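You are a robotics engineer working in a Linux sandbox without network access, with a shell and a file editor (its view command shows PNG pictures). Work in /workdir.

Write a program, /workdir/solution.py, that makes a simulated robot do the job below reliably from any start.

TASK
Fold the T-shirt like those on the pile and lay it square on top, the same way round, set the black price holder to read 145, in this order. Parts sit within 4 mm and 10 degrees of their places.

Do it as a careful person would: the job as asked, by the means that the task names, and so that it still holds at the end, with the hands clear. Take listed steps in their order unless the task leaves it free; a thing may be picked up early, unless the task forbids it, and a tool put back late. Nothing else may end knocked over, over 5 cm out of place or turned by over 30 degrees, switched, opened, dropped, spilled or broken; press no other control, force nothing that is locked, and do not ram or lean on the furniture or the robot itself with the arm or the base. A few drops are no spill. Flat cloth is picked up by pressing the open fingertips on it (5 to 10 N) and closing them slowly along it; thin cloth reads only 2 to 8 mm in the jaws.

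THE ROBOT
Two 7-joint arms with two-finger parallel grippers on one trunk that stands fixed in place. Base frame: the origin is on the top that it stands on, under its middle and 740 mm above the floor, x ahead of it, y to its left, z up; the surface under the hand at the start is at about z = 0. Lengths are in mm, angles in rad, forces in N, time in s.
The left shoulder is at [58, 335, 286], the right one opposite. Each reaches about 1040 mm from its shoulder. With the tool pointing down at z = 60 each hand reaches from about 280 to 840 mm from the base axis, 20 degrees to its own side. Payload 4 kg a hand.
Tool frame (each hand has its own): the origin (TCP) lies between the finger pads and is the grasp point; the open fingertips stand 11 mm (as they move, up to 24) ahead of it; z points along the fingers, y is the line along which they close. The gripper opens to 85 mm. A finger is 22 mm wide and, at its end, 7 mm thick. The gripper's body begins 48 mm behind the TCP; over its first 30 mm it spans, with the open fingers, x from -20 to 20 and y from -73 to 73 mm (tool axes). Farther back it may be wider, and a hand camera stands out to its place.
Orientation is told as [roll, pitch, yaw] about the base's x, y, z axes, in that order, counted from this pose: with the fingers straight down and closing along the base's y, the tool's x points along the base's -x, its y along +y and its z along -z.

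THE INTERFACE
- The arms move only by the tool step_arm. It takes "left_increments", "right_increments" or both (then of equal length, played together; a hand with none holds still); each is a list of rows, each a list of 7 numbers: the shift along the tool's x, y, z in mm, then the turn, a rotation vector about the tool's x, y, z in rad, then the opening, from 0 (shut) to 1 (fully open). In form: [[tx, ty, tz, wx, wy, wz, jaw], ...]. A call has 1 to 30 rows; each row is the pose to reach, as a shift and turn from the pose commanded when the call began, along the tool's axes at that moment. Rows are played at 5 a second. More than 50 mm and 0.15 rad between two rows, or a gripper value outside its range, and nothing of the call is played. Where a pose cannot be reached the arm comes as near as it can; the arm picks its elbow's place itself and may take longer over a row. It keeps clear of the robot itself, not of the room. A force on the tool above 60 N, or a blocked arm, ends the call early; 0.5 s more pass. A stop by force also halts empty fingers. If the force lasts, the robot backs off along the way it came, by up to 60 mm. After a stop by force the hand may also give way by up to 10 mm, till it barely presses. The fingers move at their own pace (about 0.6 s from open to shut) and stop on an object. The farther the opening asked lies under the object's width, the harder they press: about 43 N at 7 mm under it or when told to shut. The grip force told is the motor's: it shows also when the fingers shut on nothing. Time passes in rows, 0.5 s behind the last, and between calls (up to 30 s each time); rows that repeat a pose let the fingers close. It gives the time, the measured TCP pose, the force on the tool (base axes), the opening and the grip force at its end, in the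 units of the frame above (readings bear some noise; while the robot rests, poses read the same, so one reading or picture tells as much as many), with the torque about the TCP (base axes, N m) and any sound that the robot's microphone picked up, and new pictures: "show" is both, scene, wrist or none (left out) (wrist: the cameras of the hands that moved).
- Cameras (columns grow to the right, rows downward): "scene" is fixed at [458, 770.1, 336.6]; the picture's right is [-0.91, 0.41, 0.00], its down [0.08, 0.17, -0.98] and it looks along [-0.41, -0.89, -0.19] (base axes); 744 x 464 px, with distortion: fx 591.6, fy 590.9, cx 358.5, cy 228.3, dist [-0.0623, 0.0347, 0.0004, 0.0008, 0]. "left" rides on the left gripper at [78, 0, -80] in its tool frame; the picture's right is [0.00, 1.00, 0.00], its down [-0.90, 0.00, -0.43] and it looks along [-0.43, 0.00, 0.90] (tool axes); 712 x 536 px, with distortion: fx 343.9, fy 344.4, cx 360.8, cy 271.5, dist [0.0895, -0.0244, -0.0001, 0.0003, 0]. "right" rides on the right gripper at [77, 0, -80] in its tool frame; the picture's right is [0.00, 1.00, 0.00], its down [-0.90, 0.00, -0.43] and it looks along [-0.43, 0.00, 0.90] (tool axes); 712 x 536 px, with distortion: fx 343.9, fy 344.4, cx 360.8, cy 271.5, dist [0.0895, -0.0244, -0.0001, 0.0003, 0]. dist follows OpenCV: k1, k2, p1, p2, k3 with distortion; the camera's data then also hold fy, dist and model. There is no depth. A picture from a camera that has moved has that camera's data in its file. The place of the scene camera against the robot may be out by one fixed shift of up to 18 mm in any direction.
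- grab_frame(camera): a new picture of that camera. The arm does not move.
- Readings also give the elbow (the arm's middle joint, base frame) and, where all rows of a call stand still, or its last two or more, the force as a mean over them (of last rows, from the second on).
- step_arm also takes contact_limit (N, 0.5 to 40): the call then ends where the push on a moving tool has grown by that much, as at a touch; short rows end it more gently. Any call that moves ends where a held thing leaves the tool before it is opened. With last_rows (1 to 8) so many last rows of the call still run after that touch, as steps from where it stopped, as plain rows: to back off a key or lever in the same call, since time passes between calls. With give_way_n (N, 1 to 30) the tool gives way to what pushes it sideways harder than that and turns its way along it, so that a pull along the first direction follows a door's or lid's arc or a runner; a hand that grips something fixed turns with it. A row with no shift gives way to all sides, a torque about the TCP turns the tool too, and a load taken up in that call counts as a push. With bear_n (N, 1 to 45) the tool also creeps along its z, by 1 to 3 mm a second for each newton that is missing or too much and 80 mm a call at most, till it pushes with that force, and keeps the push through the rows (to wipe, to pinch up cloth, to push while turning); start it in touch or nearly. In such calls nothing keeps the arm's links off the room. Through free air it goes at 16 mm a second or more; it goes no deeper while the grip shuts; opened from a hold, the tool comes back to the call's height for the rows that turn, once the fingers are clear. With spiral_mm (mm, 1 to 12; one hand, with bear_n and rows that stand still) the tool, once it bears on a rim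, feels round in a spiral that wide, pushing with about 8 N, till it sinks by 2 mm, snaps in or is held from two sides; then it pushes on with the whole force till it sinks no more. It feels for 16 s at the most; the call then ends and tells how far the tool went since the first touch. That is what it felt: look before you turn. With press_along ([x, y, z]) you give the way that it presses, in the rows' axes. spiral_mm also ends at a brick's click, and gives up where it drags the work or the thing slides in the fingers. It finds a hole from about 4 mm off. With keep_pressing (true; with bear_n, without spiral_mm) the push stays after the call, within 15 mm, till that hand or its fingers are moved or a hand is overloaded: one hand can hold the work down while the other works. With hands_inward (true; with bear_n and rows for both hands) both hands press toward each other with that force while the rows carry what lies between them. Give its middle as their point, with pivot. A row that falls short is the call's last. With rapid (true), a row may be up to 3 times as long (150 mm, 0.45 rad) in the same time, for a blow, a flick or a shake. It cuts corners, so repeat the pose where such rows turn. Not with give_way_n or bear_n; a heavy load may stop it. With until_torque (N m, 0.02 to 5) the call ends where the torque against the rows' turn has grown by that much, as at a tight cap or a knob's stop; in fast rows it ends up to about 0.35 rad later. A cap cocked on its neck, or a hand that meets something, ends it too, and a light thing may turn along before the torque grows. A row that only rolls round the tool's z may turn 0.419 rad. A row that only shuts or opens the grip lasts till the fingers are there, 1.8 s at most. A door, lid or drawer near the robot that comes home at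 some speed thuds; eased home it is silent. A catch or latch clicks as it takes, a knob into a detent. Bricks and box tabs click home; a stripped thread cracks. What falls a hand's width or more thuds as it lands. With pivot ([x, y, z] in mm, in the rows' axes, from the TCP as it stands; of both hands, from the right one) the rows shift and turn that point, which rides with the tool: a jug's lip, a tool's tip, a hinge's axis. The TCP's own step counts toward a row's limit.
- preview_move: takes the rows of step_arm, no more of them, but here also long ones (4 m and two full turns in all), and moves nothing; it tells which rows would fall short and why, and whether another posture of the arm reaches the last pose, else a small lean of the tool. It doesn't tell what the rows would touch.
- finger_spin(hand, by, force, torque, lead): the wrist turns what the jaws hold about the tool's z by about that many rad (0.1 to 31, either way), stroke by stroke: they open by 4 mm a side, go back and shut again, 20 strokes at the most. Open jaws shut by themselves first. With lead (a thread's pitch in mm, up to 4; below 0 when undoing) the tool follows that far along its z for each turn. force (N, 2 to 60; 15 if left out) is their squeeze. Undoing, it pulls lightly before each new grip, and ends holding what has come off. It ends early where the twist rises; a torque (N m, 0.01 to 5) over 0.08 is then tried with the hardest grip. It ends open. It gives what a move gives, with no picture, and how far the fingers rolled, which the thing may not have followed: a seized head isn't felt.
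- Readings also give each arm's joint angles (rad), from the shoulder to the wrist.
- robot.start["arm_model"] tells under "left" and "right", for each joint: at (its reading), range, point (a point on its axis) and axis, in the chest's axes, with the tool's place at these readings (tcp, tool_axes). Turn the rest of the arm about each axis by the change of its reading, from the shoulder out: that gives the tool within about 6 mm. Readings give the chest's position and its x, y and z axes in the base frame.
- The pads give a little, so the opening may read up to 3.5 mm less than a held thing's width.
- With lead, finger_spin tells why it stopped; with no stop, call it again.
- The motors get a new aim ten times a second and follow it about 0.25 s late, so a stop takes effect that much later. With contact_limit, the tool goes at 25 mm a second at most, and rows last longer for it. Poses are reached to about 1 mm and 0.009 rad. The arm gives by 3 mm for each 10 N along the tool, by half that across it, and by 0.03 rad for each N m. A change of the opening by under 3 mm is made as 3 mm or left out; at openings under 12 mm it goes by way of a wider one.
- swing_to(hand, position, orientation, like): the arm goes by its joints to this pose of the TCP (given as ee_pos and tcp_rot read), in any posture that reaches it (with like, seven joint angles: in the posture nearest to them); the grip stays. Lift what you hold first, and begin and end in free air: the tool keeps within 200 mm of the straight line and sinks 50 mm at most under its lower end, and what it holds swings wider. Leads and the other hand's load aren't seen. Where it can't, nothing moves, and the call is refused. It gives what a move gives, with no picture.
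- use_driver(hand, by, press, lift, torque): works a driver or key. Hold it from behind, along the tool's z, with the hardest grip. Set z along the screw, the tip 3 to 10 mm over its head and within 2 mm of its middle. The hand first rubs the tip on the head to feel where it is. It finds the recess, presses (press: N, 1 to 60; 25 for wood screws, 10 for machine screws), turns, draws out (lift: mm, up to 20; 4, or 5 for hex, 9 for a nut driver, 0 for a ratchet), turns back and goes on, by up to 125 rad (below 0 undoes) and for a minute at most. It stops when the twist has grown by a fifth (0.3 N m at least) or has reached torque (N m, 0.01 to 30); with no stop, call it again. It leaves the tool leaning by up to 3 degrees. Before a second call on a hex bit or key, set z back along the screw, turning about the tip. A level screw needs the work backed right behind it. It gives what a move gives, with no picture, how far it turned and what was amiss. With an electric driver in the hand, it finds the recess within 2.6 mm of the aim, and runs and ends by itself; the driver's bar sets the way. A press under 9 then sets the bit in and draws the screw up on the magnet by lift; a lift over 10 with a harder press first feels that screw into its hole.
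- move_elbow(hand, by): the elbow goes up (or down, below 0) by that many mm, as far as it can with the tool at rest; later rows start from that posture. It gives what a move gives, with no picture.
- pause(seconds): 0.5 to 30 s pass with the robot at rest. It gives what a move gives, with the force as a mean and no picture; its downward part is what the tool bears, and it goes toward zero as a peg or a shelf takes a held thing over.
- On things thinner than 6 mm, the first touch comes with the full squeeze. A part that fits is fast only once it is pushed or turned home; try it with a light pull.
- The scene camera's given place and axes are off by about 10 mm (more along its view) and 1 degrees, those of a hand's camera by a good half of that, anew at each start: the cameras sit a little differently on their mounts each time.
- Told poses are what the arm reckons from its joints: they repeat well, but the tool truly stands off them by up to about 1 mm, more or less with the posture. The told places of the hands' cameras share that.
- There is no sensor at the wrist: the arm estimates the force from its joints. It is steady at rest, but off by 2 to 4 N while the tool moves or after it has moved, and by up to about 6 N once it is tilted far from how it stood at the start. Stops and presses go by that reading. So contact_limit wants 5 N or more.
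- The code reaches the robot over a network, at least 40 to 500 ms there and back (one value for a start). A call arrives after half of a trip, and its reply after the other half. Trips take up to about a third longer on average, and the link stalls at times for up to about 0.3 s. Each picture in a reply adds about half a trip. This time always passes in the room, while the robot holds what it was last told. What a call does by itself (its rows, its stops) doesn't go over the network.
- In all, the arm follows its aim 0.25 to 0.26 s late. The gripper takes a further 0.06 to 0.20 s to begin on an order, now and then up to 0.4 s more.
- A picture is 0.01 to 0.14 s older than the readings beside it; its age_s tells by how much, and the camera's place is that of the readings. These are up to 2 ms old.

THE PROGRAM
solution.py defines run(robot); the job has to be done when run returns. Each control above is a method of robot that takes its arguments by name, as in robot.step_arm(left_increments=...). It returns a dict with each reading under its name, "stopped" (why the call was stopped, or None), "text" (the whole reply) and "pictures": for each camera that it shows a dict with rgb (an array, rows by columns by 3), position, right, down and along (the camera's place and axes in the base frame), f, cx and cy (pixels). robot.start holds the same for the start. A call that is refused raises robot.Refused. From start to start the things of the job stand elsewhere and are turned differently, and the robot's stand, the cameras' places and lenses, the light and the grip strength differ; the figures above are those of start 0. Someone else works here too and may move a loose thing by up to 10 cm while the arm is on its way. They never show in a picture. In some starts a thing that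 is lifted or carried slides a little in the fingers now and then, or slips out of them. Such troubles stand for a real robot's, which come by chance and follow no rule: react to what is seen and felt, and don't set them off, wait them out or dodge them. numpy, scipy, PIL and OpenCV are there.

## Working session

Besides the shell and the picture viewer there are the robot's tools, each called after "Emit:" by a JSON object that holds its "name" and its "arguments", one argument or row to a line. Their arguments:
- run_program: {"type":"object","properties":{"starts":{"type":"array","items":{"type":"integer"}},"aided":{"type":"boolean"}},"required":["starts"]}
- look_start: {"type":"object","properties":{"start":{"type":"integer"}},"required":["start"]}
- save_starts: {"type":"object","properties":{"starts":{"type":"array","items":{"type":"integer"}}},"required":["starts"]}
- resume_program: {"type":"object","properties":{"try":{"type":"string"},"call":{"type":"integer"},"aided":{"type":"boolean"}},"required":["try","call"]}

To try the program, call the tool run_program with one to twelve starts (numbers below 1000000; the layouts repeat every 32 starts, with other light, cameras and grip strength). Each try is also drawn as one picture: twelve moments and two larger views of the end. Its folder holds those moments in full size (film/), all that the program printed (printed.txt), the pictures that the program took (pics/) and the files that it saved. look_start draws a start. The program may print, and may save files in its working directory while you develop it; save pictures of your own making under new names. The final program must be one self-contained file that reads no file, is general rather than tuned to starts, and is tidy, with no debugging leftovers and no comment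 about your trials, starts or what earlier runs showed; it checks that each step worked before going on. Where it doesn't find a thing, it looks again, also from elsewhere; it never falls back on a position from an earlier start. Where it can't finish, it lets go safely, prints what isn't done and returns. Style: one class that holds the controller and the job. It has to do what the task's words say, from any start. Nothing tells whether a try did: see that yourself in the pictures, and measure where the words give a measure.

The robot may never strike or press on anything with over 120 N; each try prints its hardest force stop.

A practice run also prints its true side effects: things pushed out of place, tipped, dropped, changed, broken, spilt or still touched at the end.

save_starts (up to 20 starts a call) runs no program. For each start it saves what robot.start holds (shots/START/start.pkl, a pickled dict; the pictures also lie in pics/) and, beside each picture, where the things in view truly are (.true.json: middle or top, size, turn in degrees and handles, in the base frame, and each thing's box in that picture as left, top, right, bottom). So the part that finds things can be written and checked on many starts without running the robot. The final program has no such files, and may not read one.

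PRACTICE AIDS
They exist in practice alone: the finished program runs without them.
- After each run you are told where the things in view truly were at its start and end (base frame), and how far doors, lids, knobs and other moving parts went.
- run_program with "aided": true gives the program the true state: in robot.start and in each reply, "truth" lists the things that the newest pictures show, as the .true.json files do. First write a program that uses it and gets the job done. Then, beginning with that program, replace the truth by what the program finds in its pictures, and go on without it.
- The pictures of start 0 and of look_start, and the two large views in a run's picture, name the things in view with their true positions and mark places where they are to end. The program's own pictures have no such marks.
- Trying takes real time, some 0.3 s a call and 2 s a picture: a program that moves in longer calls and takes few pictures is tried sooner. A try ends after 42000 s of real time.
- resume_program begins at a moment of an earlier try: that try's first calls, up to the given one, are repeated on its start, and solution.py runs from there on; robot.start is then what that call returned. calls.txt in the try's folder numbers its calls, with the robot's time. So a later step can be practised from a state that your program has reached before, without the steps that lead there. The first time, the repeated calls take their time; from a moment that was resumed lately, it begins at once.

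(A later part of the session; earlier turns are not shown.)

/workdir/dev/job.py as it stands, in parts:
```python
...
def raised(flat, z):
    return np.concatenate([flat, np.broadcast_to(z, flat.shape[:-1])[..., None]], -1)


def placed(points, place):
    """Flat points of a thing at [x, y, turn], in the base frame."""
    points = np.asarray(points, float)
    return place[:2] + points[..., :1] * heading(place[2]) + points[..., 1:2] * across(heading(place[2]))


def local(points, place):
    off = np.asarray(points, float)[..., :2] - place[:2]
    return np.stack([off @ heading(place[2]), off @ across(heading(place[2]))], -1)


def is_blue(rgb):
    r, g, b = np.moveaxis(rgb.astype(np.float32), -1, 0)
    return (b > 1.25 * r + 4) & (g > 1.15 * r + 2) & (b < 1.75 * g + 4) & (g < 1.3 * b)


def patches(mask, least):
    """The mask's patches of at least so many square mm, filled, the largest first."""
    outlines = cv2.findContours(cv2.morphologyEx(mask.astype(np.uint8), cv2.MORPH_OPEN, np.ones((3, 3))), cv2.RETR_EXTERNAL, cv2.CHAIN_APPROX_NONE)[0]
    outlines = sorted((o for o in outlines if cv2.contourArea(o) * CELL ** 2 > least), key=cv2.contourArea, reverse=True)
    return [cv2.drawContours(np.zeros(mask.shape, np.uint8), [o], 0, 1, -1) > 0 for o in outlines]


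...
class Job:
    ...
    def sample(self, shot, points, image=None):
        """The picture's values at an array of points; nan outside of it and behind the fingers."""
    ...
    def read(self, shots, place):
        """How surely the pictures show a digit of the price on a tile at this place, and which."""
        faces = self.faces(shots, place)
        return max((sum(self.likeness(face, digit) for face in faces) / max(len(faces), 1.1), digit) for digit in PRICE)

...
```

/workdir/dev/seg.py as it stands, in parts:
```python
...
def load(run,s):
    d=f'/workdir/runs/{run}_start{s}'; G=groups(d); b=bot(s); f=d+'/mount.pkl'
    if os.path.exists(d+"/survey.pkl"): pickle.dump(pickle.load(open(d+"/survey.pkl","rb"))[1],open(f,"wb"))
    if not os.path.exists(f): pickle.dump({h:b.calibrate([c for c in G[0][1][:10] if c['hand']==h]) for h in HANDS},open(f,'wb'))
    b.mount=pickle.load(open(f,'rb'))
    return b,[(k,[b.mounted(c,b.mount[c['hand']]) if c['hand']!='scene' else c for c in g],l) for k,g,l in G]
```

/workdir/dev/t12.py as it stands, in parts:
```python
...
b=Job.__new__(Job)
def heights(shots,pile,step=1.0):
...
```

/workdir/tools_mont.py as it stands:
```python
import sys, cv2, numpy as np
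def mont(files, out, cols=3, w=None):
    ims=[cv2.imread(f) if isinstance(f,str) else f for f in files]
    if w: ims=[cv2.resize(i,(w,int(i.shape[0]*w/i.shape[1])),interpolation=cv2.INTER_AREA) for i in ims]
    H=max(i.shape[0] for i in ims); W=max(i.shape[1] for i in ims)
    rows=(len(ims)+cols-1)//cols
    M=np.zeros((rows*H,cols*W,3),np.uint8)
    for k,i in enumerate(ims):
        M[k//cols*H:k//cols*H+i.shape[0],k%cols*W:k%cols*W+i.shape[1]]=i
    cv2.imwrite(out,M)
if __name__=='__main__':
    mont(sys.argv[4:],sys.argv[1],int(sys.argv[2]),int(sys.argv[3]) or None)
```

```bash
cd /workdir && cat dev/rig.py dev/exp.py dev/ed.py; cat dev/t11.py dev/t12.py dev/t13.py; cat dev/dry.py; cat summ.sh tl.sh snaps.py aft.py
```

```text
"""dev harness: logging, pickled pictures, resume support"""
import numpy as np, cv2, os, time, pickle, json, builtins, sys
import job
from job import *
np.set_printoptions(suppress=True,linewidth=200,precision=2)
def log(*a,**k):
    with open('log.txt','a') as f: builtins.print(*a,file=f)
job.print=log
def start_no():
    return int(os.getcwd().split('start')[-1].split('_')[0])
class Dev(Job):
    def __init__(s,robot):
        resumed='arm_model' not in robot.start
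        if resumed:
            st=pickle.load(open('/workdir/shots/1/start.pkl','rb'))
            robot.start['arm_model']=st['arm_model']; robot.start.setdefault('chest position',st['chest position'])
        s.n=0; s.quiet=False; s.t0=time.time()
        Job.__init__(s,robot)
        if resumed: s.jaw={h:(0. if s.now[h+'_grasp_force']>5 else min(1,s.now[h+'_finger_gap']/85)) for h in HANDS}
    def call(s,name,**kw):
        t=time.time(); r=Job.call(s,name,**kw); s.n+=1
        if r.get('truth'): s.truth=r['truth']
        for cam,c in (r.get('pictures') or {}).items():
            pickle.dump((c,r.get('truth'),{k:v for k,v in s.now.items() if k not in('pictures','truth','text')}),open(f'm{s.n:03d}_{cam}.pkl','wb'))
        if s.quiet: return r
        extra=[l for l in r['text'].split('\n') if not any(l.startswith(k) for k in('clock','left_','right_','chest','left joints','right joints'))]
        hs=[h for h in HANDS if h+'_increments' in kw or kw.get('hand')==h]
        log(f"[{s.n}] {name[:4]} t={r.get('clock')} T={time.time()-s.t0:.0f}",*(f"{h[0]}{s.pose(h)[:3].round().astype(int).tolist()}{s.pose(h)[3:].round(2).tolist()} F{np.round(s.now[h+'_contact_force']).astype(int).tolist()} g{s.now[h+'_finger_gap']}".replace(' ','') for h in hs),r['stopped'] or '',' | '.join(extra)[:300] if name!='grab_frame' else kw['camera'])
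        return r
def ortho(c,z=4,x0=50,x1=650,y0=-600,y1=250,s=1.):
    XX,YY=np.meshgrid(np.arange(x0,x1,s),np.arange(y0,y1,s),indexing='ij')
    uv=Job.project(c,np.stack([XX,YY,XX*0+z],-1)).astype(np.float32)
    return cv2.remap(c['rgb'],uv[...,0],uv[...,1],cv2.INTER_LINEAR)
def boxes_from(truth):
    B={}
    for i,t in enumerate(truth):
        if 'size' in t and t['name'] in('price holder','number tile','folded t-shirt','number board'):
            B[t['name']+str(i)]=(*t['centre'][:2],np.radians(t['yaw']),t['size'][0]/2,t['size'][1]/2,t['foot_top_z'][1] if t['name']!='number board' else 6)
    return B
def offline(s):
    from plotlay import things
    class R: pass
    r=R(); r.start=pickle.load(open(f'/workdir/shots/{s}/start.pkl','rb')); b=Job(r); b.boxes.update(boxes_from(things(s))); return b
def show(pl):
    return f'cost {pl[0]:.1f} worst {pl[1]:.1f} '+' ; '.join(h[0]+' '+' '.join(str(w[h][3:].round(2).tolist()).replace(' ','') for w in pl[2]) for h in pl[2][0])
def look(b,name):
    b.travel({'right':np.array([330,-330,400,-1.57,0,0.15,1]),'left':np.array([400,100,360,-.5,0,0,1])})
    c=b.picture('right'); cv2.imwrite(name+'.png',ortho(c)[...,::-1]); own(b); return c
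def own(b):
    for t in b.truth:
        if t['name']=='blue t-shirt': log('own',np.array(t['own_corners']).astype(int).tolist(),'neck',t['neck'],'open',t['lies_open'],'top',t['top_z'],'corners',np.array(t['corners']).astype(int).tolist()); return t
def fold(p,q,hgt,lead=.4,z0=0,z1=14):
    p,q=np.array(p,float),np.array(q,float); d=unit(q-p)
    return [aim(p,z0+75),aim(p,z0,free=(.05,.6,.05)),aim(p+(q-p)*.15,hgt*.7+z0),aim((p+q)/2,hgt+z0),aim(p+(q-p)*.85,hgt*.7+z1/2,lean=-d*lead*.7),aim(q,z1,lean=-d*lead),aim(q+d*20,z1+80,lean=-d*lead)]
def lookpile(b,name,c=(383,67)):
    b.travel({'left':np.array([c[0],c[1]-60,400,-1.57,0,0.15,1]),'right':np.array([400,-400,360,0,0,0,1])})
    c=b.picture('left'); cv2.imwrite(name+'.png',ortho(c,z=80,x0=150,x1=600,y0=-200,y1=330,s=.7)[...,::-1]); own(b); return c

def setup(b,S=None):
    if S is None: S=b.survey()
    pickle.dump((S,b.mount),open('survey.pkl','wb')); return b.map_table(S)
def resume_setup(b,run):
    S,b.mount=pickle.load(open(f'/workdir/runs/{run}_start{start_no()}/survey.pkl','rb')); return setup(b,S)
def snap(b,name,mv,grips=()):
    m,v=mv; im=np.nan_to_num(np.nanmean(v,0)).astype(np.uint8)[...,::-1].copy(); P=lambda p:(int((p[1]+820)/2),int((p[0]+80)/2))
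    cv2.drawContours(im,cv2.findContours(m.astype(np.uint8),0,1)[0],-1,(255,255,255),1)
    for p,n in grips: cv2.line(im,P(p-17*n),P(p+17*n),(0,0,255),2)
    t=[t for t in getattr(b,'truth',[]) if t['name']=='blue t-shirt']
    for k,c in enumerate(t[0]['own_corners'] if t else []): cv2.circle(im,P(c),3,[(0,255,255),(0,160,255),(255,0,255),(255,160,255)][k],-1)
    cv2.putText(im,f'{start_no()} {name}',(130,62),0,.45,(255,255,255))
    b.snaps=getattr(b,'snaps',0)+1
    cv2.imwrite(f's{b.snaps:02d}.png',im[50:370,125:445]); pickle.dump((m,v.astype(np.float16)[:,40:400,100:480],t,name),open(f's{b.snaps:02d}.pkl','wb'))

import warnings; warnings.simplefilter('ignore')
CUR={}
def _note(kind,a=None,c=None):
    b=CUR.get('b')
    if kind in('pick','carry'):
        if a[1]>8 or kind=='pick': log(kind,show(a)[:260])
    elif kind in('look','trail'): snap(b,kind,a,c or ())
    elif kind in('apex','hem','quarter','grips'):
        log('DO',kind); f=f's{b.snaps:02d}.png'; im=cv2.imread(f); P=lambda p:(int((p[1]+820)/2)-125,int((p[0]+80)/2)-50)
        for p,n in c: cv2.line(im,P(p-17*n),P(p+17*n),(0,0,255),2)
        cv2.putText(im,kind,(100,12),0,.45,(255,255,0)); cv2.imwrite(f,im)
    elif kind in('strip','packet'):
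        log(kind.upper(),a); f=f's{b.snaps:02d}.png'; im=cv2.imread(f); q=placed(ring(*a[1],0)[:,0,:2],c); cv2.polylines(im,[np.c_[(q[:,1]+820)/2-125,(q[:,0]+80)/2-50].astype(np.int32)],True,(0,255,0)); cv2.imwrite(f,im)
    elif kind=='tile':
        tcp,T=b.tool(a); L=[t for t in b.now.get('truth') or getattr(b,'truth',[]) if t['name']=='number tile']
        if L: t=min(L,key=lambda t:np.linalg.norm(t['centre']-tcp)); log('INHAND',((t['centre']-tcp)@T).round(1),t['yaw'],t['tilt'],b.now[a+'_finger_gap'])
    elif kind=='scene':
        if getattr(b,'film',0): b.call('grab_frame',camera='scene')
    elif kind=='hemfit':
        log('FIT',a)
        if b is not None and getattr(b,'snaps',0):
            f=f's{b.snaps:02d}.png'; im=cv2.imread(f); q=placed(SHIRT,c); cv2.polylines(im,[np.c_[(q[:,1]+820)/2-125,(q[:,0]+80)/2-50].astype(np.int32)],True,(0,255,0)); cv2.imwrite(f,im)
    else: log(kind.upper(),a)
job.note=_note
_init=Dev.__init__
def _i(s,robot): _init(s,robot); CUR['b']=s
Dev.__init__=_i

def verdict(b):
    t=[t for t in b.truth if t['name']=='blue t-shirt'][0]; P=max((t for t in b.truth if t['name']=='folded t-shirt'),key=lambda t:t['centre'][2])
    a=np.radians(P['yaw']+90); a=b.pile[2]+wrap(2*(a-b.pile[2]))/2; pl=np.r_[P['centre'][:2],a]
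    log('VERDICT corners',local(np.array(t['corners']),pl).round().tolist(),'own',local(np.array(t['own_corners']),pl).round().tolist(),'neck',local(np.array(t['neck']),pl).round().tolist(),t['neck'][2],'top',t['top_z'],'pile',P['centre'],P['yaw'])
def pilepics(b):
    b.grip(HANDS,1.0); b.stand_by('right'); out=[]
    for yaw,lean in((b.pile[2]+np.pi/2,0),(b.pile[2]+np.pi,-.6),(b.pile[2]-np.pi/2,-.6)):
        out+=b.view('left',np.r_[b.pile[:2],85],yaw,300,lean)
    verdict(b); return out
def run_no(): return int(os.getcwd().split('/')[-1][:3])
from rig import *
def after(b):
    b.grip(HANDS,1.0); T=np.r_[b.pile[:2],PILE_TOP]; log('AFTER',b.n)
    S=b.views(T,b.pile[2]+np.pi*np.array([.5,1,1.5]),330,-.25)+b.views(T,b.pile[2]+np.pi*np.array([.5,1.5]),330,.15)
    b.cycle=getattr(b,'cycle',0)+1
    pickle.dump((S,b.pile,b.truth),open(f'after{b.cycle}.pkl','wb')); verdict(b)
def run(robot):
    resumed='arm_model' not in robot.start
    b=Dev(robot); b.film=1
    resume_setup(b,'033') if resumed else setup(b)
    for k in range(4):
        if time.time()-b.t0>3200: break
        flat=b.lay_out(); log('LAID',bool(flat),int(time.time()-b.t0))
        if not flat: break
        strip=b.fold_sides(*flat); packet=strip and b.fold_shoulders(*strip)
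        ok=packet and b.transfer(*packet); log('CYCLE',bool(strip),bool(packet),bool(ok),int(time.time()-b.t0))
        if ok:
            after(b)
            if time.time()-b.t0>3200: break
            b.take_off()
        b.put_down()
    b.look(); b.travel({h: np.r_[b.rest(h), 1.0] for h in HANDS})
"""tiny editing helpers for job.py"""
P='/workdir/dev/job.py'; S=[open(P).read()]
def cut(a,b,new):
    s=S[0]; assert s.count(a)==1,(a,s.count(a)); i=s.index(a); j=s.index(b,i+1) if b else len(s); S[0]=s[:i]+new+s[j:]
def rep(a,b):
    assert S[0].count(a)==1,(a,S[0].count(a)); S[0]=S[0].replace(a,b)
def save(): compile(S[0],P,'exec'); open(P,'w').write(S[0])
import glob
from rig import *
b=Job.__new__(Job); b.edge=800
def collar(mask,place):
    """shift that makes the top outline symmetric"""
    x,y=local(GRID[mask],place).T
    ys=np.arange(-140,141,2.)
    top=np.array([x[abs(y-v)<2].max(initial=0) for v in ys])
    temp=np.interp(abs(ys),HALF[:,1],HALF[:,0])
    best=[]
    for k in range(-18,19):
        sel=abs(ys)<=100; r=np.roll(top,-k)[sel]-temp[sel]
        r=r-np.polyval(np.polyfit(ys[sel],r,1),ys[sel])
        best.append((abs(r).mean(),2*k))
    return min(best),top
rows=[];tops=[]
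HALF=np.array([[397,0],[399,25],[414,48],[404,70],[385,135]],float)
for f in sorted(glob.glob('/workdir/runs/03[35]_*/s*.pkl')+glob.glob('/workdir/runs/04[5-7]_*/s*.pkl')):
    if 'survey' in f: continue
    m,v,t,name=pickle.load(open(f,'rb'))
    if name!='look' or not t or m.sum()*4<100000: continue
    pl,c=b.find_hem(m)
    if not c or abs(np.cos(pl[2]))<.95: continue
    pl=b.find_middle(m,pl); fl=b.flatness(m,pl)
    if fl[2:5].min()<.45 or fl[4]<.9: continue
    nk=local(np.array(t[0]['neck']),pl); (r,k),top=collar(m,pl)
    rows.append((nk[1],k,r,nk[0])); tops.append(np.interp(np.arange(-100,101,4)+nk[1],np.arange(-140,141,2.),top)-nk[0]); 
rows=np.array(rows); print(rows.T.round(1)); print('before',rows[:,0].std(),'after',(rows[:,0]-rows[:,1]).std(),(rows[:,0]-rows[:,1]).mean())
T=np.median(tops,0); print(((T+T[::-1])/2)[25:].round())
import glob,sys
sys.path.insert(0,'..')
from rig import *
from tools_mont import mont
b=Job.__new__(Job)
def heights(shots,pile,step=1.0):
    grid=placed(np.stack(np.meshgrid(np.arange(160,-160,-step),np.arange(150,-150,-step),indexing='ij'),-1),pile)
    logs=[np.log(s['rgb'].astype(np.float32).mean(2)+12) for s in shots]
    details=[np.tanh((cv2.GaussianBlur(g,(0,0),.7)-cv2.GaussianBlur(g,(0,0),2.5))/.02) for g in logs]
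    Z=np.arange(40,140,2.); sc=[]
    for z in Z:
        V=np.nan_to_num([b.sample(s,raised(grid,z),d) for s,d in zip(shots,details)])
        blur=lambda a:cv2.GaussianBlur(a,(0,0),4)
        V=np.array([v/np.sqrt(blur(v*v)+1e-3) for v in V])
        sc.append(blur((V.sum(0)**2-(V*V).sum(0)))/(len(V)*(len(V)-1)))
    sc=np.array(sc); return Z[sc.argmax(0)],sc.max(0),grid
if __name__=='__main__':
    ims=[];ims2=[]
    for f in sorted(glob.glob('/workdir/runs/04[67]*/after*.pkl')):
        S,pile,T=pickle.load(open(f,'rb')); t=time.time(); H,Q,g=heights(S,pile); 
        col=cv2.applyColorMap(np.clip((H-50)*3.2,0,255).astype(np.uint8),cv2.COLORMAP_TURBO); col[Q<.15]//=4
        cv2.rectangle(col,(150-94,160-114),(150+94,160+114),(255,255,255)); ims.append(col)
        print(f[-20:],len(S),round(time.time()-t,1),np.percentile(Q[100:220,100:200],[10,50]),H[100:220,100:200].max())
    mont(ims,'/workdir/view/a.jpg',5,300)
from t12 import *
from strips import nums
def hull(shots,pile,step=2.):
    g=np.stack(np.meshgrid(np.arange(-170,170,step),np.arange(-170,170,step),indexing='ij'),-1); grid=placed(g,pile)
    B=[sum(patches_px(is_blue(s['rgb'])),np.zeros(s['rgb'].shape[:2],np.uint8)).astype(np.float32) for s in shots]
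    m=np.any([np.all([~(b.sample(s,raised(grid,z),im)<.5) for s,im in zip(shots,B)],0) for z in range(64,124,4)],0)
    return g,m
def patches_px(m): return [p.astype(np.uint8) for p in patches(m,20000)[:1]]
ims=[]
for f in sorted(glob.glob('/workdir/runs/04[67]*/after*.pkl')):
    S,pile,T=pickle.load(open(f,'rb')); g,m=hull(S,pile); P=g[m]
    t=[t for t in T if t['name']=='blue t-shirt'][0]; nk=local(np.array(t['neck']),pile)
    # collar
    gg=np.stack(np.meshgrid(np.arange(0,170,1.),np.arange(-130,130,1.),indexing='ij'),-1); E=0
    for s in S[-2:]:
        v=np.log(np.nan_to_num(b.sample(s,raised(placed(gg,pile),82.)).mean(-1))+12); e=abs(cv2.GaussianBlur(v,(0,0),.8)-cv2.GaussianBlur(v,(0,0),2)); E=E+np.minimum(e,.04)
    k=np.stack(np.meshgrid(np.arange(-75,76.),np.arange(-75,76.),indexing='ij'),-1); r=np.hypot(k[...,0]/1.0,k[...,1])
    K=((r>36)&(r<56)&(k[...,0]<-12))*1.; K2=((r>58)&(r<72)&(k[...,0]<-12))*1.; K=(K/K.sum()-K2/K2.sum()).astype(np.float32)
    sc=cv2.filter2D(E.astype(np.float32),-1,K); sc[(gg[...,0]<80)|(gg[...,0]>140)|(abs(gg[...,1])>50)]=-1; i=np.unravel_index(sc.argmax(),sc.shape)
    print(f[-18:-4],'ext',P.min(0),P.max(0),'neck',nk.round(),'found',gg[i],round(float(sc.max()),4))
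    im=cv2.cvtColor(np.clip(E*3000,0,255).astype(np.uint8),cv2.COLOR_GRAY2BGR); cv2.circle(im,(int(i[1]),int(i[0])),46,(0,0,255)); ims.append(im[::-1,::-1].copy())
mont(ims,'/workdir/view/a.jpg',5,260)
from rig import *
class Dry(Job):
    def __init__(s,n):
        class R: pass
        r=R(); r.start=pickle.load(open(f'/workdir/shots/{n}/start.pkl','rb')); Job.__init__(s,r)
        s.__dict__.update(pickle.load(open(f'/workdir/dev/map{n}.pkl','rb'))); s.P={h:s.rest(h) for h in HANDS}; s.now=dict(s.now); s.worst=[]
    def pose(s,h): return s.P[h][:6].copy()
    def move(s,*ways,**k):
        for w in ways:
            for h,p in w.items():
                s.P[h]=np.array(p[:6],float)
                if len(p)>6: s.jaw[h]=p[6]; s.now[h+'_finger_gap']=7
            s.worst.append(int(s.strain(s.P).max()))
        return True
    def travel(s,g): s.move(g)
    def stretch(s,most=570): return True
    def locate_pile(s): pass
    def pinch(s,way,o): s.move({h:np.r_[p,0] for h,p in way.items()})
    def look(s,x=None): return s.mask,np.ones((2,)+GRID.shape[:2]+(3,))
    def picture(s,h): return None
    def find_shirt(s,x): return np.roll(s.mask,int(60*s.ahead),0),None
    def rep(s,n): print('  ',n,s.worst); s.worst=[]; s.P={h:s.rest(h) for h in HANDS}; s.jaw={h:1 for h in HANDS}
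if __name__=='__main__':
  for n in map(int,sys.argv[1:]):
    b=Dry(n); job.note=lambda k,a=None,c=None: k=='scoop' and print('    ',a); print(n,b.pile,b.lane,b.hem_x)
    pl=np.array([b.hem_x,b.lane,0 if b.ahead>0 else np.pi]); L=local(GRID,pl); b.mask=m=b.shape(L)>0
    b.spread_by_hem(b.find_hem(m)[1],False); b.rep('hem')
    for side in(1,-1): b.fold_over(b.overhangs(m,pl,side)); b.rep('side')
    m=m&(abs(L[...,1])<86); b.fold_shoulders(np.r_[placed([205,0],pl),pl[2]],np.array([205,86]),m); b.rep('sh')
    b.transfer(np.r_[placed([170,0],pl),pl[2]+np.pi],np.array([114,88])); b.rep('xfer')
    b.take_off(); b.put_down(); b.rep('off')
#!/bin/bash
for d in $(ls -d /workdir/runs/$1_start* | sort -t t -k3 -n); do echo "== ${d##*start} $(grep -o 'T=[0-9]*' $d/log.txt | tail -1) $(grep -c 'out of reach' $d/log.txt)oor $(grep -cE 'left the|slipp|lost' $d/log.txt)slip" $(grep -E "^(${2:-DO|SPAN|RESULT})" $d/log.txt | sed -E 's/(\.[0-9]{2})[0-9]+/\1/g; s/np.float64//g' | tr '\n' ';'); grep -A12 Traceback $d/printed.txt | tail -4; done
#!/bin/bash
# tl.sh RUN regex width
for d in runs/$1_start*; do echo "== ${d##*start}"; grep -E "^($2)" $d/log.txt | sed -E 's/array//g; s/np.float(32|64)//g; s/ +/ /g; s/(\.[0-9]{2})[0-9]+/\1/g; s/[][()]//g' | cut -c1-${3:-170}; grep -A14 Traceback $d/printed.txt | tail -4; done
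import sys,glob,cv2,numpy as np
from tools_mont import mont
run=sys.argv[1]; cols=int(sys.argv[2]); w=int(sys.argv[3]); sel=sys.argv[4:]
D=sorted(glob.glob(f'/workdir/runs/{run}_start*'),key=lambda d:int(d.split('start')[-1])); ims=[]
for d in D:
    if sel and not sel[0].startswith('-') and d.split('start')[-1] not in sel: continue
    F=sorted(glob.glob(d+'/s[0-9]*.png'))
    if sel and sel[0].startswith('-'): n=-int(sel[0]); F=F[-n:]; ims+=[cv2.imread(f) for f in F]+[np.zeros((320,320,3),np.uint8)]*(n-len(F))
    else: ims+=[cv2.imread(f) for f in F]
mont(ims,'/workdir/view/a.jpg',cols,w)
import sys,glob,pickle,cv2,numpy as np
sys.path.insert(0,'/workdir/dev')
from tools_mont import mont
from job import *
def orth(S,pile,z=95,s=1.):
    g=np.stack(np.meshgrid(np.arange(160,-160,-s),np.arange(160,-160,-s),indexing='ij'),-1)
    P=raised(placed(g,pile),z); out=[]
    for c in S:
        uv=Job.project(c,P).astype(np.float32); out.append(cv2.remap(c['rgb'],uv[...,0],uv[...,1],1)[...,::-1].copy())
    return out
if __name__=='__main__':
    ims=[]; views=[int(v) for v in sys.argv[4].split(',')]
    for f in sorted(glob.glob(f'/workdir/runs/{sys.argv[1]}*/after*.pkl'),key=lambda f:(int(f.split('start')[1].split('/')[0]),f)):
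        S,pile,T=pickle.load(open(f,'rb')); O=orth(S,pile,85)
        for v in views:
            im=O[min(v,len(O)-1)]; cv2.rectangle(im,(160-94,160-114),(160+94,160+114),(0,255,0)); cv2.putText(im,f.split('start')[1][:-4].replace('after',''),(2,14),0,.5,(255,255,255)); ims.append(im)
    mont(ims,'/workdir/view/b.jpg',int(sys.argv[2]),int(sys.argv[3]))
```

```bash
cd /workdir/dev && cat strips.py && python3 strips.py '047' 2>&1 | tail -60
```

```text
import sys,re,glob
from rig import *
def nums(l): return [float(x) for x in re.findall(r'-?\d+\.?\d*(?:e-?\d+)?',re.sub(r'float(32|64)','',l))]
def cycles(d):
    """(flat place, snap idx flat, strip snap, packet snap)"""
    F=sorted(glob.glob(d+'/s[0-9]*.pkl')); L=open(d+'/log.txt').read().split('\n'); out=[]; 
    S=[pickle.load(open(f,'rb')) for f in F]
    for i,l in enumerate(L):
        if l.startswith('FLAT'): pl=np.array(nums(l)[:3])
        if l.startswith('STRIP'):
            v=nums(l); st=np.array(v[:3])
            k=min(range(len(S)),key=lambda k:abs(Job.find_box(S[k][0],pl[2])[0]-st).max() if abs(S[k][0].sum()*4-4*v[3]*v[4]*v[5])<6000 else 1e9)
            out.append((pl,k,S))
    return out
if __name__=='__main__':
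  for d in sorted(glob.glob(f'/workdir/runs/{sys.argv[1]}*')):
    for pl,k,S in cycles(d):
        def sides(m,xs=(40,130,220,300,360)):
            p=local(GRID[m],pl); return ' '.join('%4.0f/%3.0f'%(q.min(),q.max()) if len(q:=p[abs(p[:,0]-x)<8,1]) else '-' for x in xs)
        nk=lambda s:local(np.array(s[2][0]['neck']),pl).round() if s[2] else None
        print(d[-3:],'flat ',sides(S[k-2][0]),nk(S[k-2])); print('    strip',sides(S[k][0]),nk(S[k]))
160 flat  -149/ 95 -148/100 -149/ 97 -180/ 98 -159/ 97 [407.  22.]
    strip -151/ 95 -148/ 98 -149/ 97 -182/ 98 -157/ 97 [406.  22.]
166 flat  -156/156 -154/157 -149/153 -211/193 -178/140 [404.  12.]
    strip  -87/ 86  -96/101  -95/107  -92/111  -88/113 [401.  12.]
170 flat  -151/160 -154/155 -198/154 -237/190 -177/187 [408. -13.]
    strip  -88/ 92  -88/ 99  -88/100  -91/104  -92/106 [401. -15.]
172 flat  -153/153 -151/155 -153/150 -170/185 -163/190 [408.   2.]
    strip  -79/ 86  -95/ 94 -105/ 92 -106/ 93 -107/ 94 [405.  -2.]
174 flat  -160/144 -146/150 -140/152 -212/172 -180/178 [421.   6.]
    strip -100/ 94  -98/102  -94/104  -88/108  -84/108 [415.  14.]
176 flat  -158/144 -149/152 -154/157 -236/214 -153/183 [401.   9.]
    strip  -82/ 98  -87/100  -85/ 97  -84/ 95  -81/ 91 [398.  11.]
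177 flat  -152/148 -148/152 -148/150 -178/220 -172/176 [409.   8.]
    strip  -84/ 94  -96/ 96 -100/ 92 -108/ 92 -112/ 88 [406.   2.]
181 flat  -144/ 99 -144/101 -145/101 -172/ 99 -162/ 98 [404.  16.]
    strip -141/ 87 -100/ 89  -87/ 90  -99/ 89 -107/ 88 [387.   1.]
```

```bash
cd /workdir && python3 aft.py 04 5 320 3 && python3 snaps.py 047 8 240 -4
```

```text
(no output)
```

View /workdir/view/b.jpg

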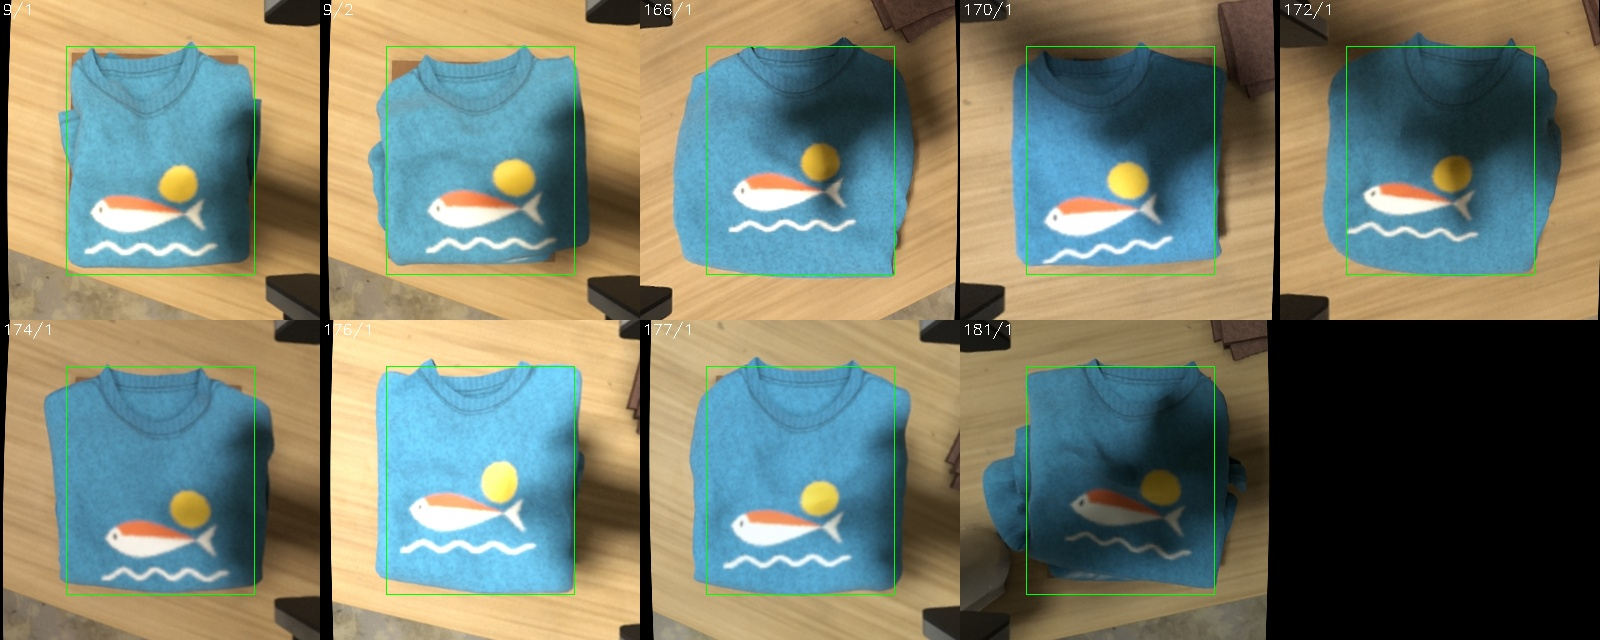

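View /workdir/view/a.jpg

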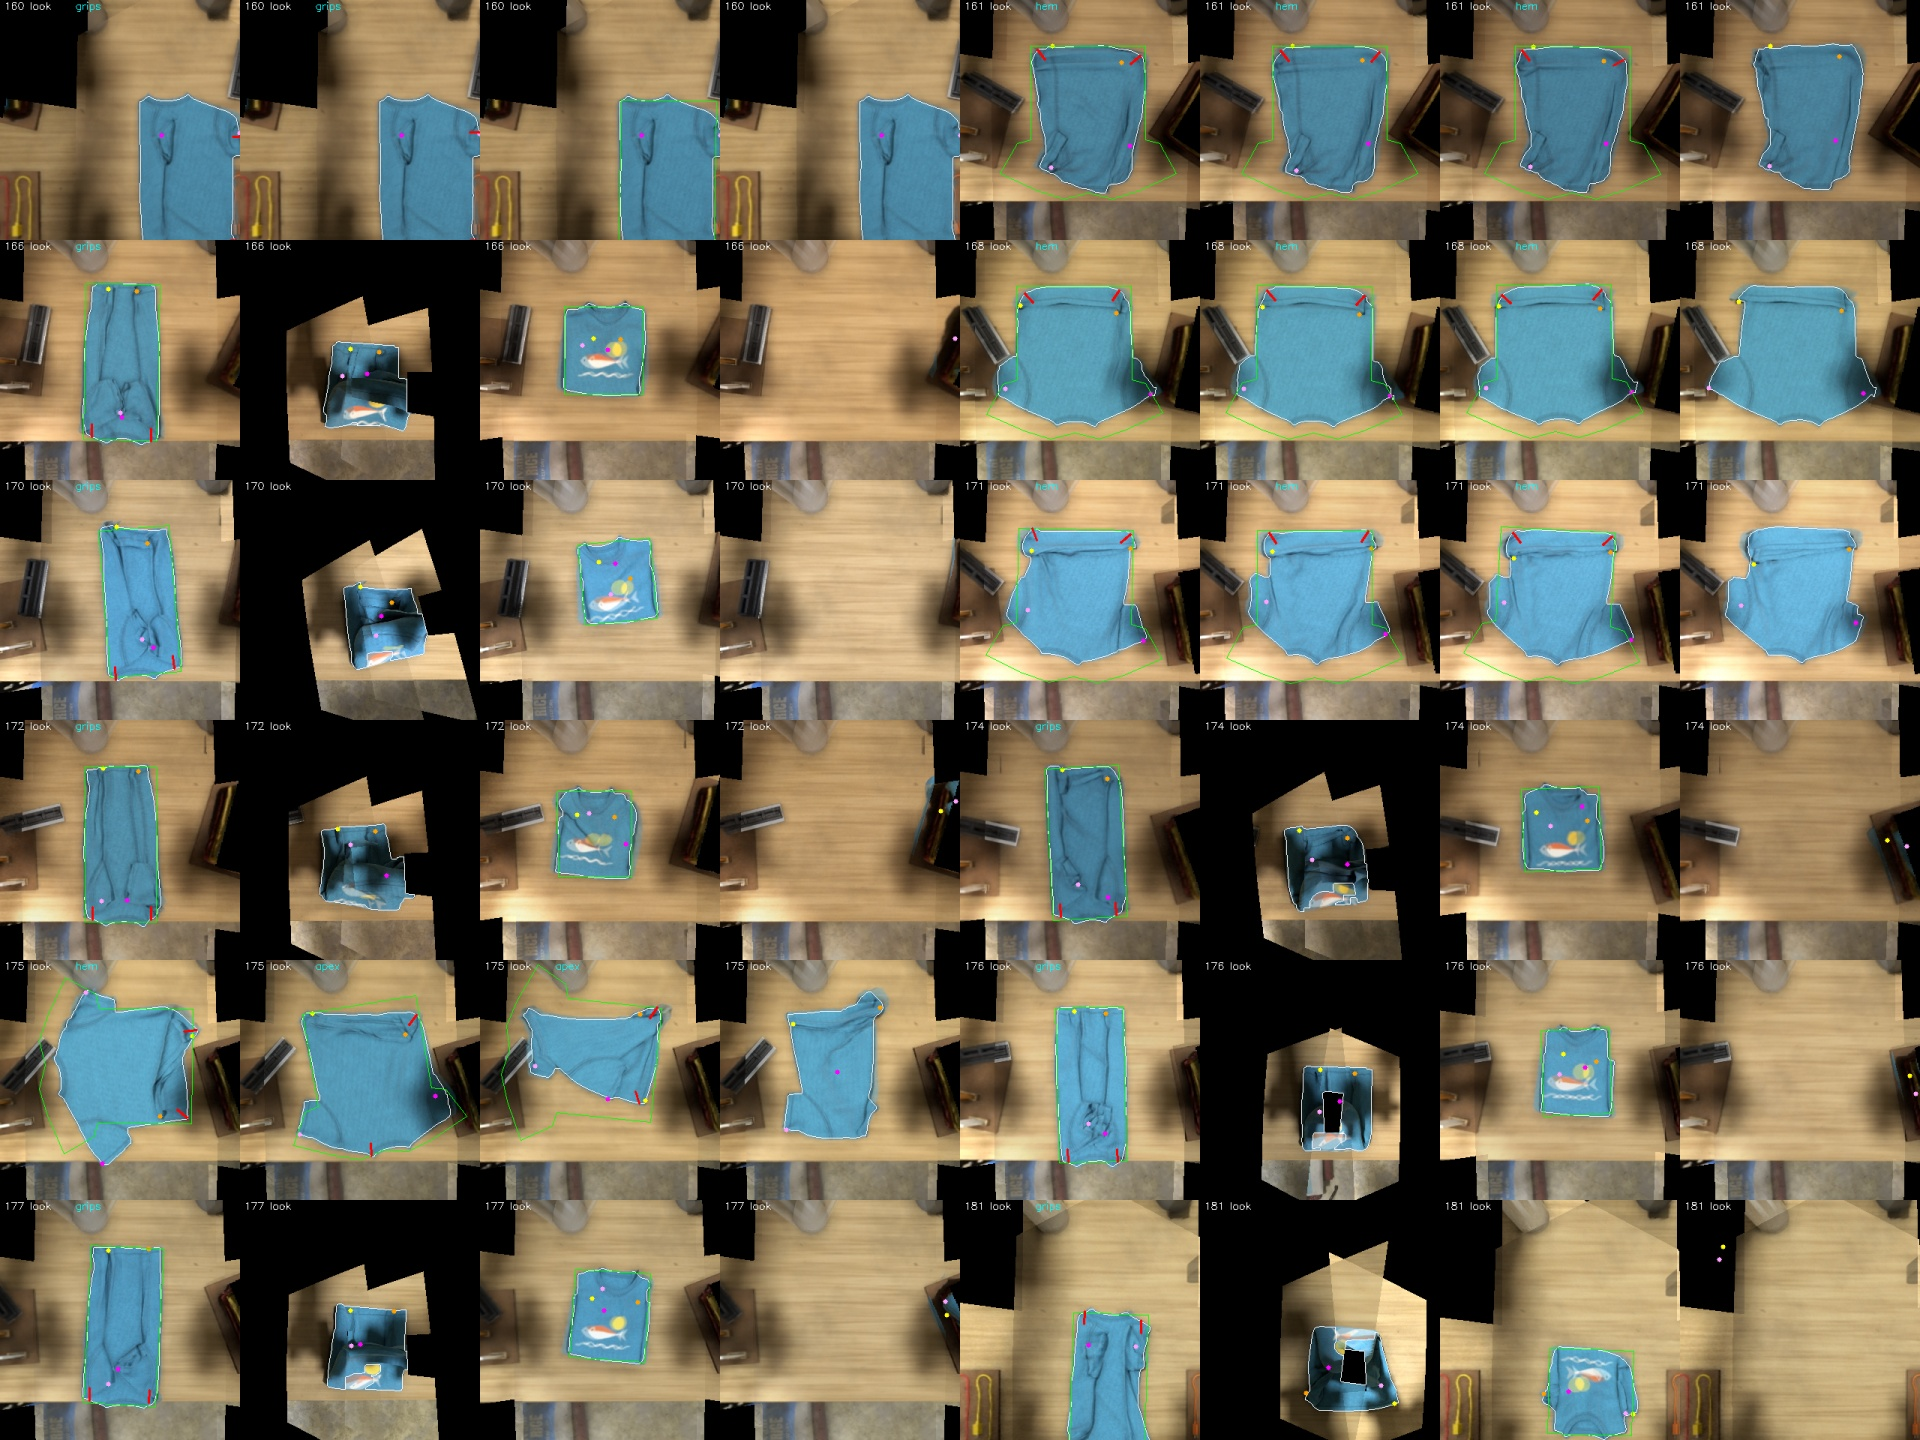

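```bash
cd /workdir/dev && cat > t14.py <<'E'
from t12 import *
def hull(shots,pile,step=2.):
    g=np.stack(np.meshgrid(np.arange(170,-170,-step),np.arange(170,-170,-step),indexing='ij'),-1); grid=placed(g,pile)
    B=[patches(is_blue(s['rgb']),20000)[0].astype(np.float32) for s in shots]
    m=[]
    for z in range(64,124,4):
        V=np.array([b.sample(s,raised(grid,z),im) for s,im in zip(shots,B)])
        m.append(((V>.5).sum(0)>=2)&~(V<.5).any(0))
    return g,np.any(m,0)
if __name__=='__main__':
  ims=[]
  for f in sorted(glob.glob('/workdir/runs/04[67]*/after*.pkl')):
    S,pile,T=pickle.load(open(f,'rb')); g,m=hull(S,pile); P=g[m]
    t=[t for t in T if t['name']=='blue t-shirt'][0]; nk=local(np.array(t['neck']),pile)
    H,Q,_=heights(S,pile)
    print(f[-18:-4],'ext',P.min(0),P.max(0),'true',local(np.array(t['corners']),pile).round().tolist(),'neck',nk.round(),t['top_z'],t.get('size'))
    col=cv2.applyColorMap(np.clip((H-50)*3.2,0,255).astype(np.uint8),cv2.COLORMAP_TURBO); col[Q<.15]//=4
    C=cv2.findContours(m.astype(np.uint8),0,1)[0]; cv2.drawContours(col,[c*2-[20,10] for c in C],-1,(255,0,255))
    cv2.rectangle(col,(150-94,160-114),(150+94,160+114),(255,255,255)); ims.append(col)
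  mont(ims,'/workdir/view/a.jpg',5,300)
  print(t)
E
python3 t14.py
```

```text
_start9/after1 ext [-108. -104.] [120. 104.] true [[100.0, 86.0], [-99.0, 90.0], [-99.0, -84.0], [99.0, -87.0]] neck [107.  18.] 119.0 None
_start9/after2 ext [-108. -102.] [120. 108.] true [[84.0, 88.0], [-104.0, 84.0], [-81.0, -101.0], [106.0, -91.0]] neck [103.  -0.] 116.0 None
tart166/after1 ext [-118. -114.] [130. 124.] true [[-96.0, 115.0], [-111.0, -93.0], [98.0, -101.0], [88.0, 124.0]] neck [117.   9.] 104.0 None
tart170/after1 ext [-108. -106.] [124. 110.] true [[-99.0, 89.0], [-96.0, -95.0], [93.0, -106.0], [97.0, 108.0]] neck [105.  30.] 114.0 None
tart172/after1 ext [-116. -120.] [134. 108.] true [[-89.0, 107.0], [-109.0, -92.0], [98.0, -104.0], [97.0, 102.0]] neck [119. -26.] 113.0 None
tart174/after1 ext [-114. -114.] [118. 118.] true [[83.0, 117.0], [-99.0, 99.0], [-103.0, -95.0], [78.0, -114.0]] neck [110.   5.] 110.0 None
tart176/after1 ext [-114. -106.] [122. 106.] true [[104.0, 102.0], [-96.0, 98.0], [-109.0, -87.0], [104.0, -96.0]] neck [106.   5.] 112.0 None
tart177/after1 ext [-116. -116.] [126. 112.] true [[96.0, 100.0], [-96.0, 105.0], [-107.0, -92.0], [88.0, -118.0]] neck [116. -10.] 111.0 None
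tart181/after1 ext [-108. -130.] [128. 122.] true [[-74.0, 92.0], [-103.0, -95.0], [99.0, -105.0], [108.0, 96.0]] neck [119. -21.] 119.0 None
{'name': 'blue t-shirt', 'centre': [121.0, -549.0, 85.0], 'corners': [[67.0, -437.0, 83.0], [0.0, -614.0, 90.0], [196.0, -666.0, 56.0], [246.0, -471.0, 77.0]], 'top_z': 119.0, 'own_corners': [[144.0, -455.0, 50.0], [91.0, -670.0, 65.0], [119.0, -604.0, 86.0], [178.0, -466.0, 69.0]], 'lies_open': 0.32, 'neck': [233.0, -588.0, 69.0]}
```

View /workdir/view/a.jpg

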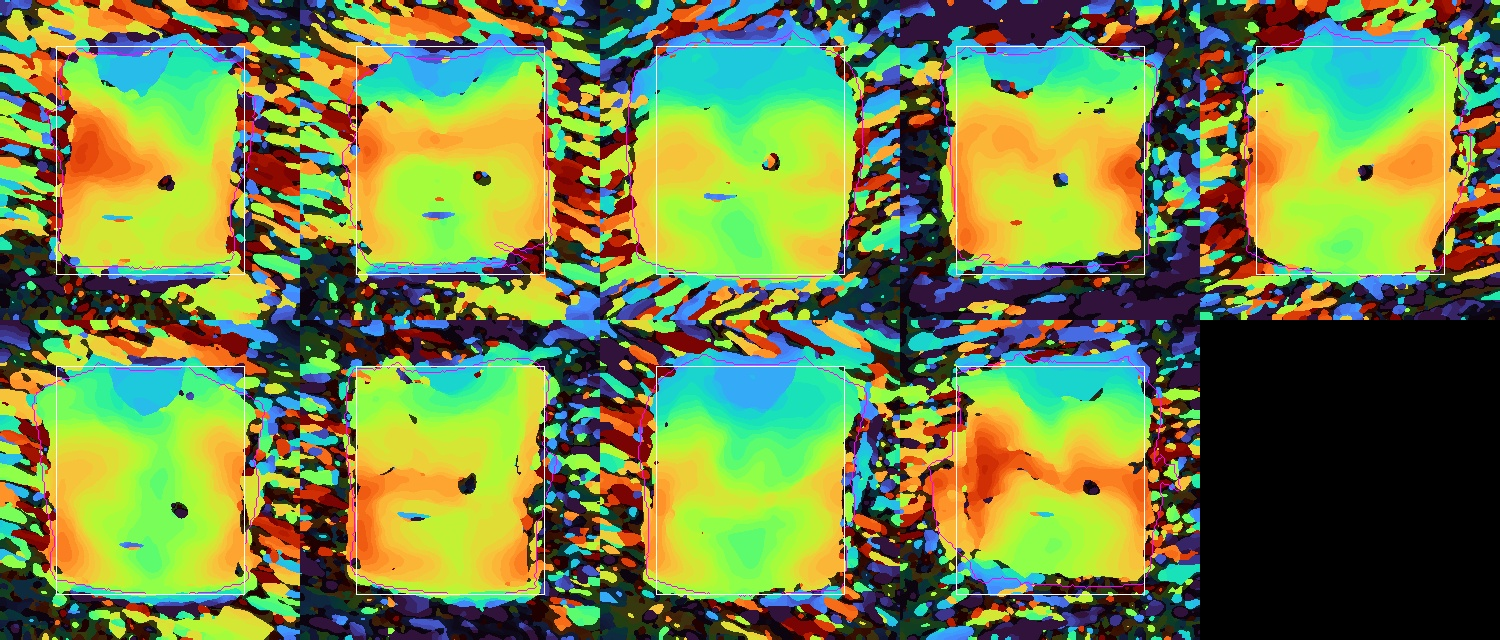

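```bash
cd /workdir/dev && cat > t15.py <<'E'
from t14 import *
ims=[]
for d in ('047_start170','047_start176','047_start181'):
    S,pile,T=pickle.load(open(f'/workdir/runs/{d}/after1.pkl','rb'))
    L=open(f'/workdir/runs/{d}/log.txt').read().split('\n'); i=[k for k,l in enumerate(L) if l.startswith('PILE')][-1]
    n=[int(l[1:l.index(']')]) for l in L[:i] if ' grab ' in l][-3:]
    P=[pickle.load(open(glob.glob(f'/workdir/runs/{d}/m{k:03d}_*.pkl')[0],'rb'))[0] for k in n]
    ims+=[P[1]['rgb'][...,::-1].copy(),S[1]['rgb'][...,::-1].copy(),S[0]['rgb'][...,::-1].copy()]
    print([ (t['centre'],t['size'],t['yaw'],t['foot_top_z']) for t in T if t['name']=='folded t-shirt'],pile)
mont(ims,'/workdir/view/a.jpg',3,560)
E
python3 t15.py
```

```text
[([301.0, 140.0, 58.0], [189.0, 229.0, 21.0], 79.0, [48.0, 68.0]), ([304.0, 139.0, 37.0], [189.0, 229.0, 21.0], 79.0, [27.0, 48.0]), ([298.0, 151.0, 16.0], [189.0, 229.0, 21.0], 78.0, [4.0, 28.0])] [304.85 140.17   2.93]
[([363.0, 115.0, 58.0], [189.0, 229.0, 21.0], 101.0, [48.0, 68.0]), ([367.0, 115.0, 37.0], [189.0, 229.0, 21.0], 101.0, [27.0, 48.0]), ([356.0, 112.0, 16.0], [189.0, 229.0, 21.0], 100.0, [4.0, 28.0])] [362.27 115.66  -2.91]
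[([124.0, -544.0, 58.0], [189.0, 229.0, 21.0], -101.0, [48.0, 68.0]), ([120.0, -542.0, 37.0], [189.0, 229.0, 21.0], -100.0, [27.0, 48.0]), ([126.0, -554.0, 16.0], [189.0, 229.0, 21.0], -102.0, [4.0, 28.0])] [ 120.73 -542.34   -0.21]
```

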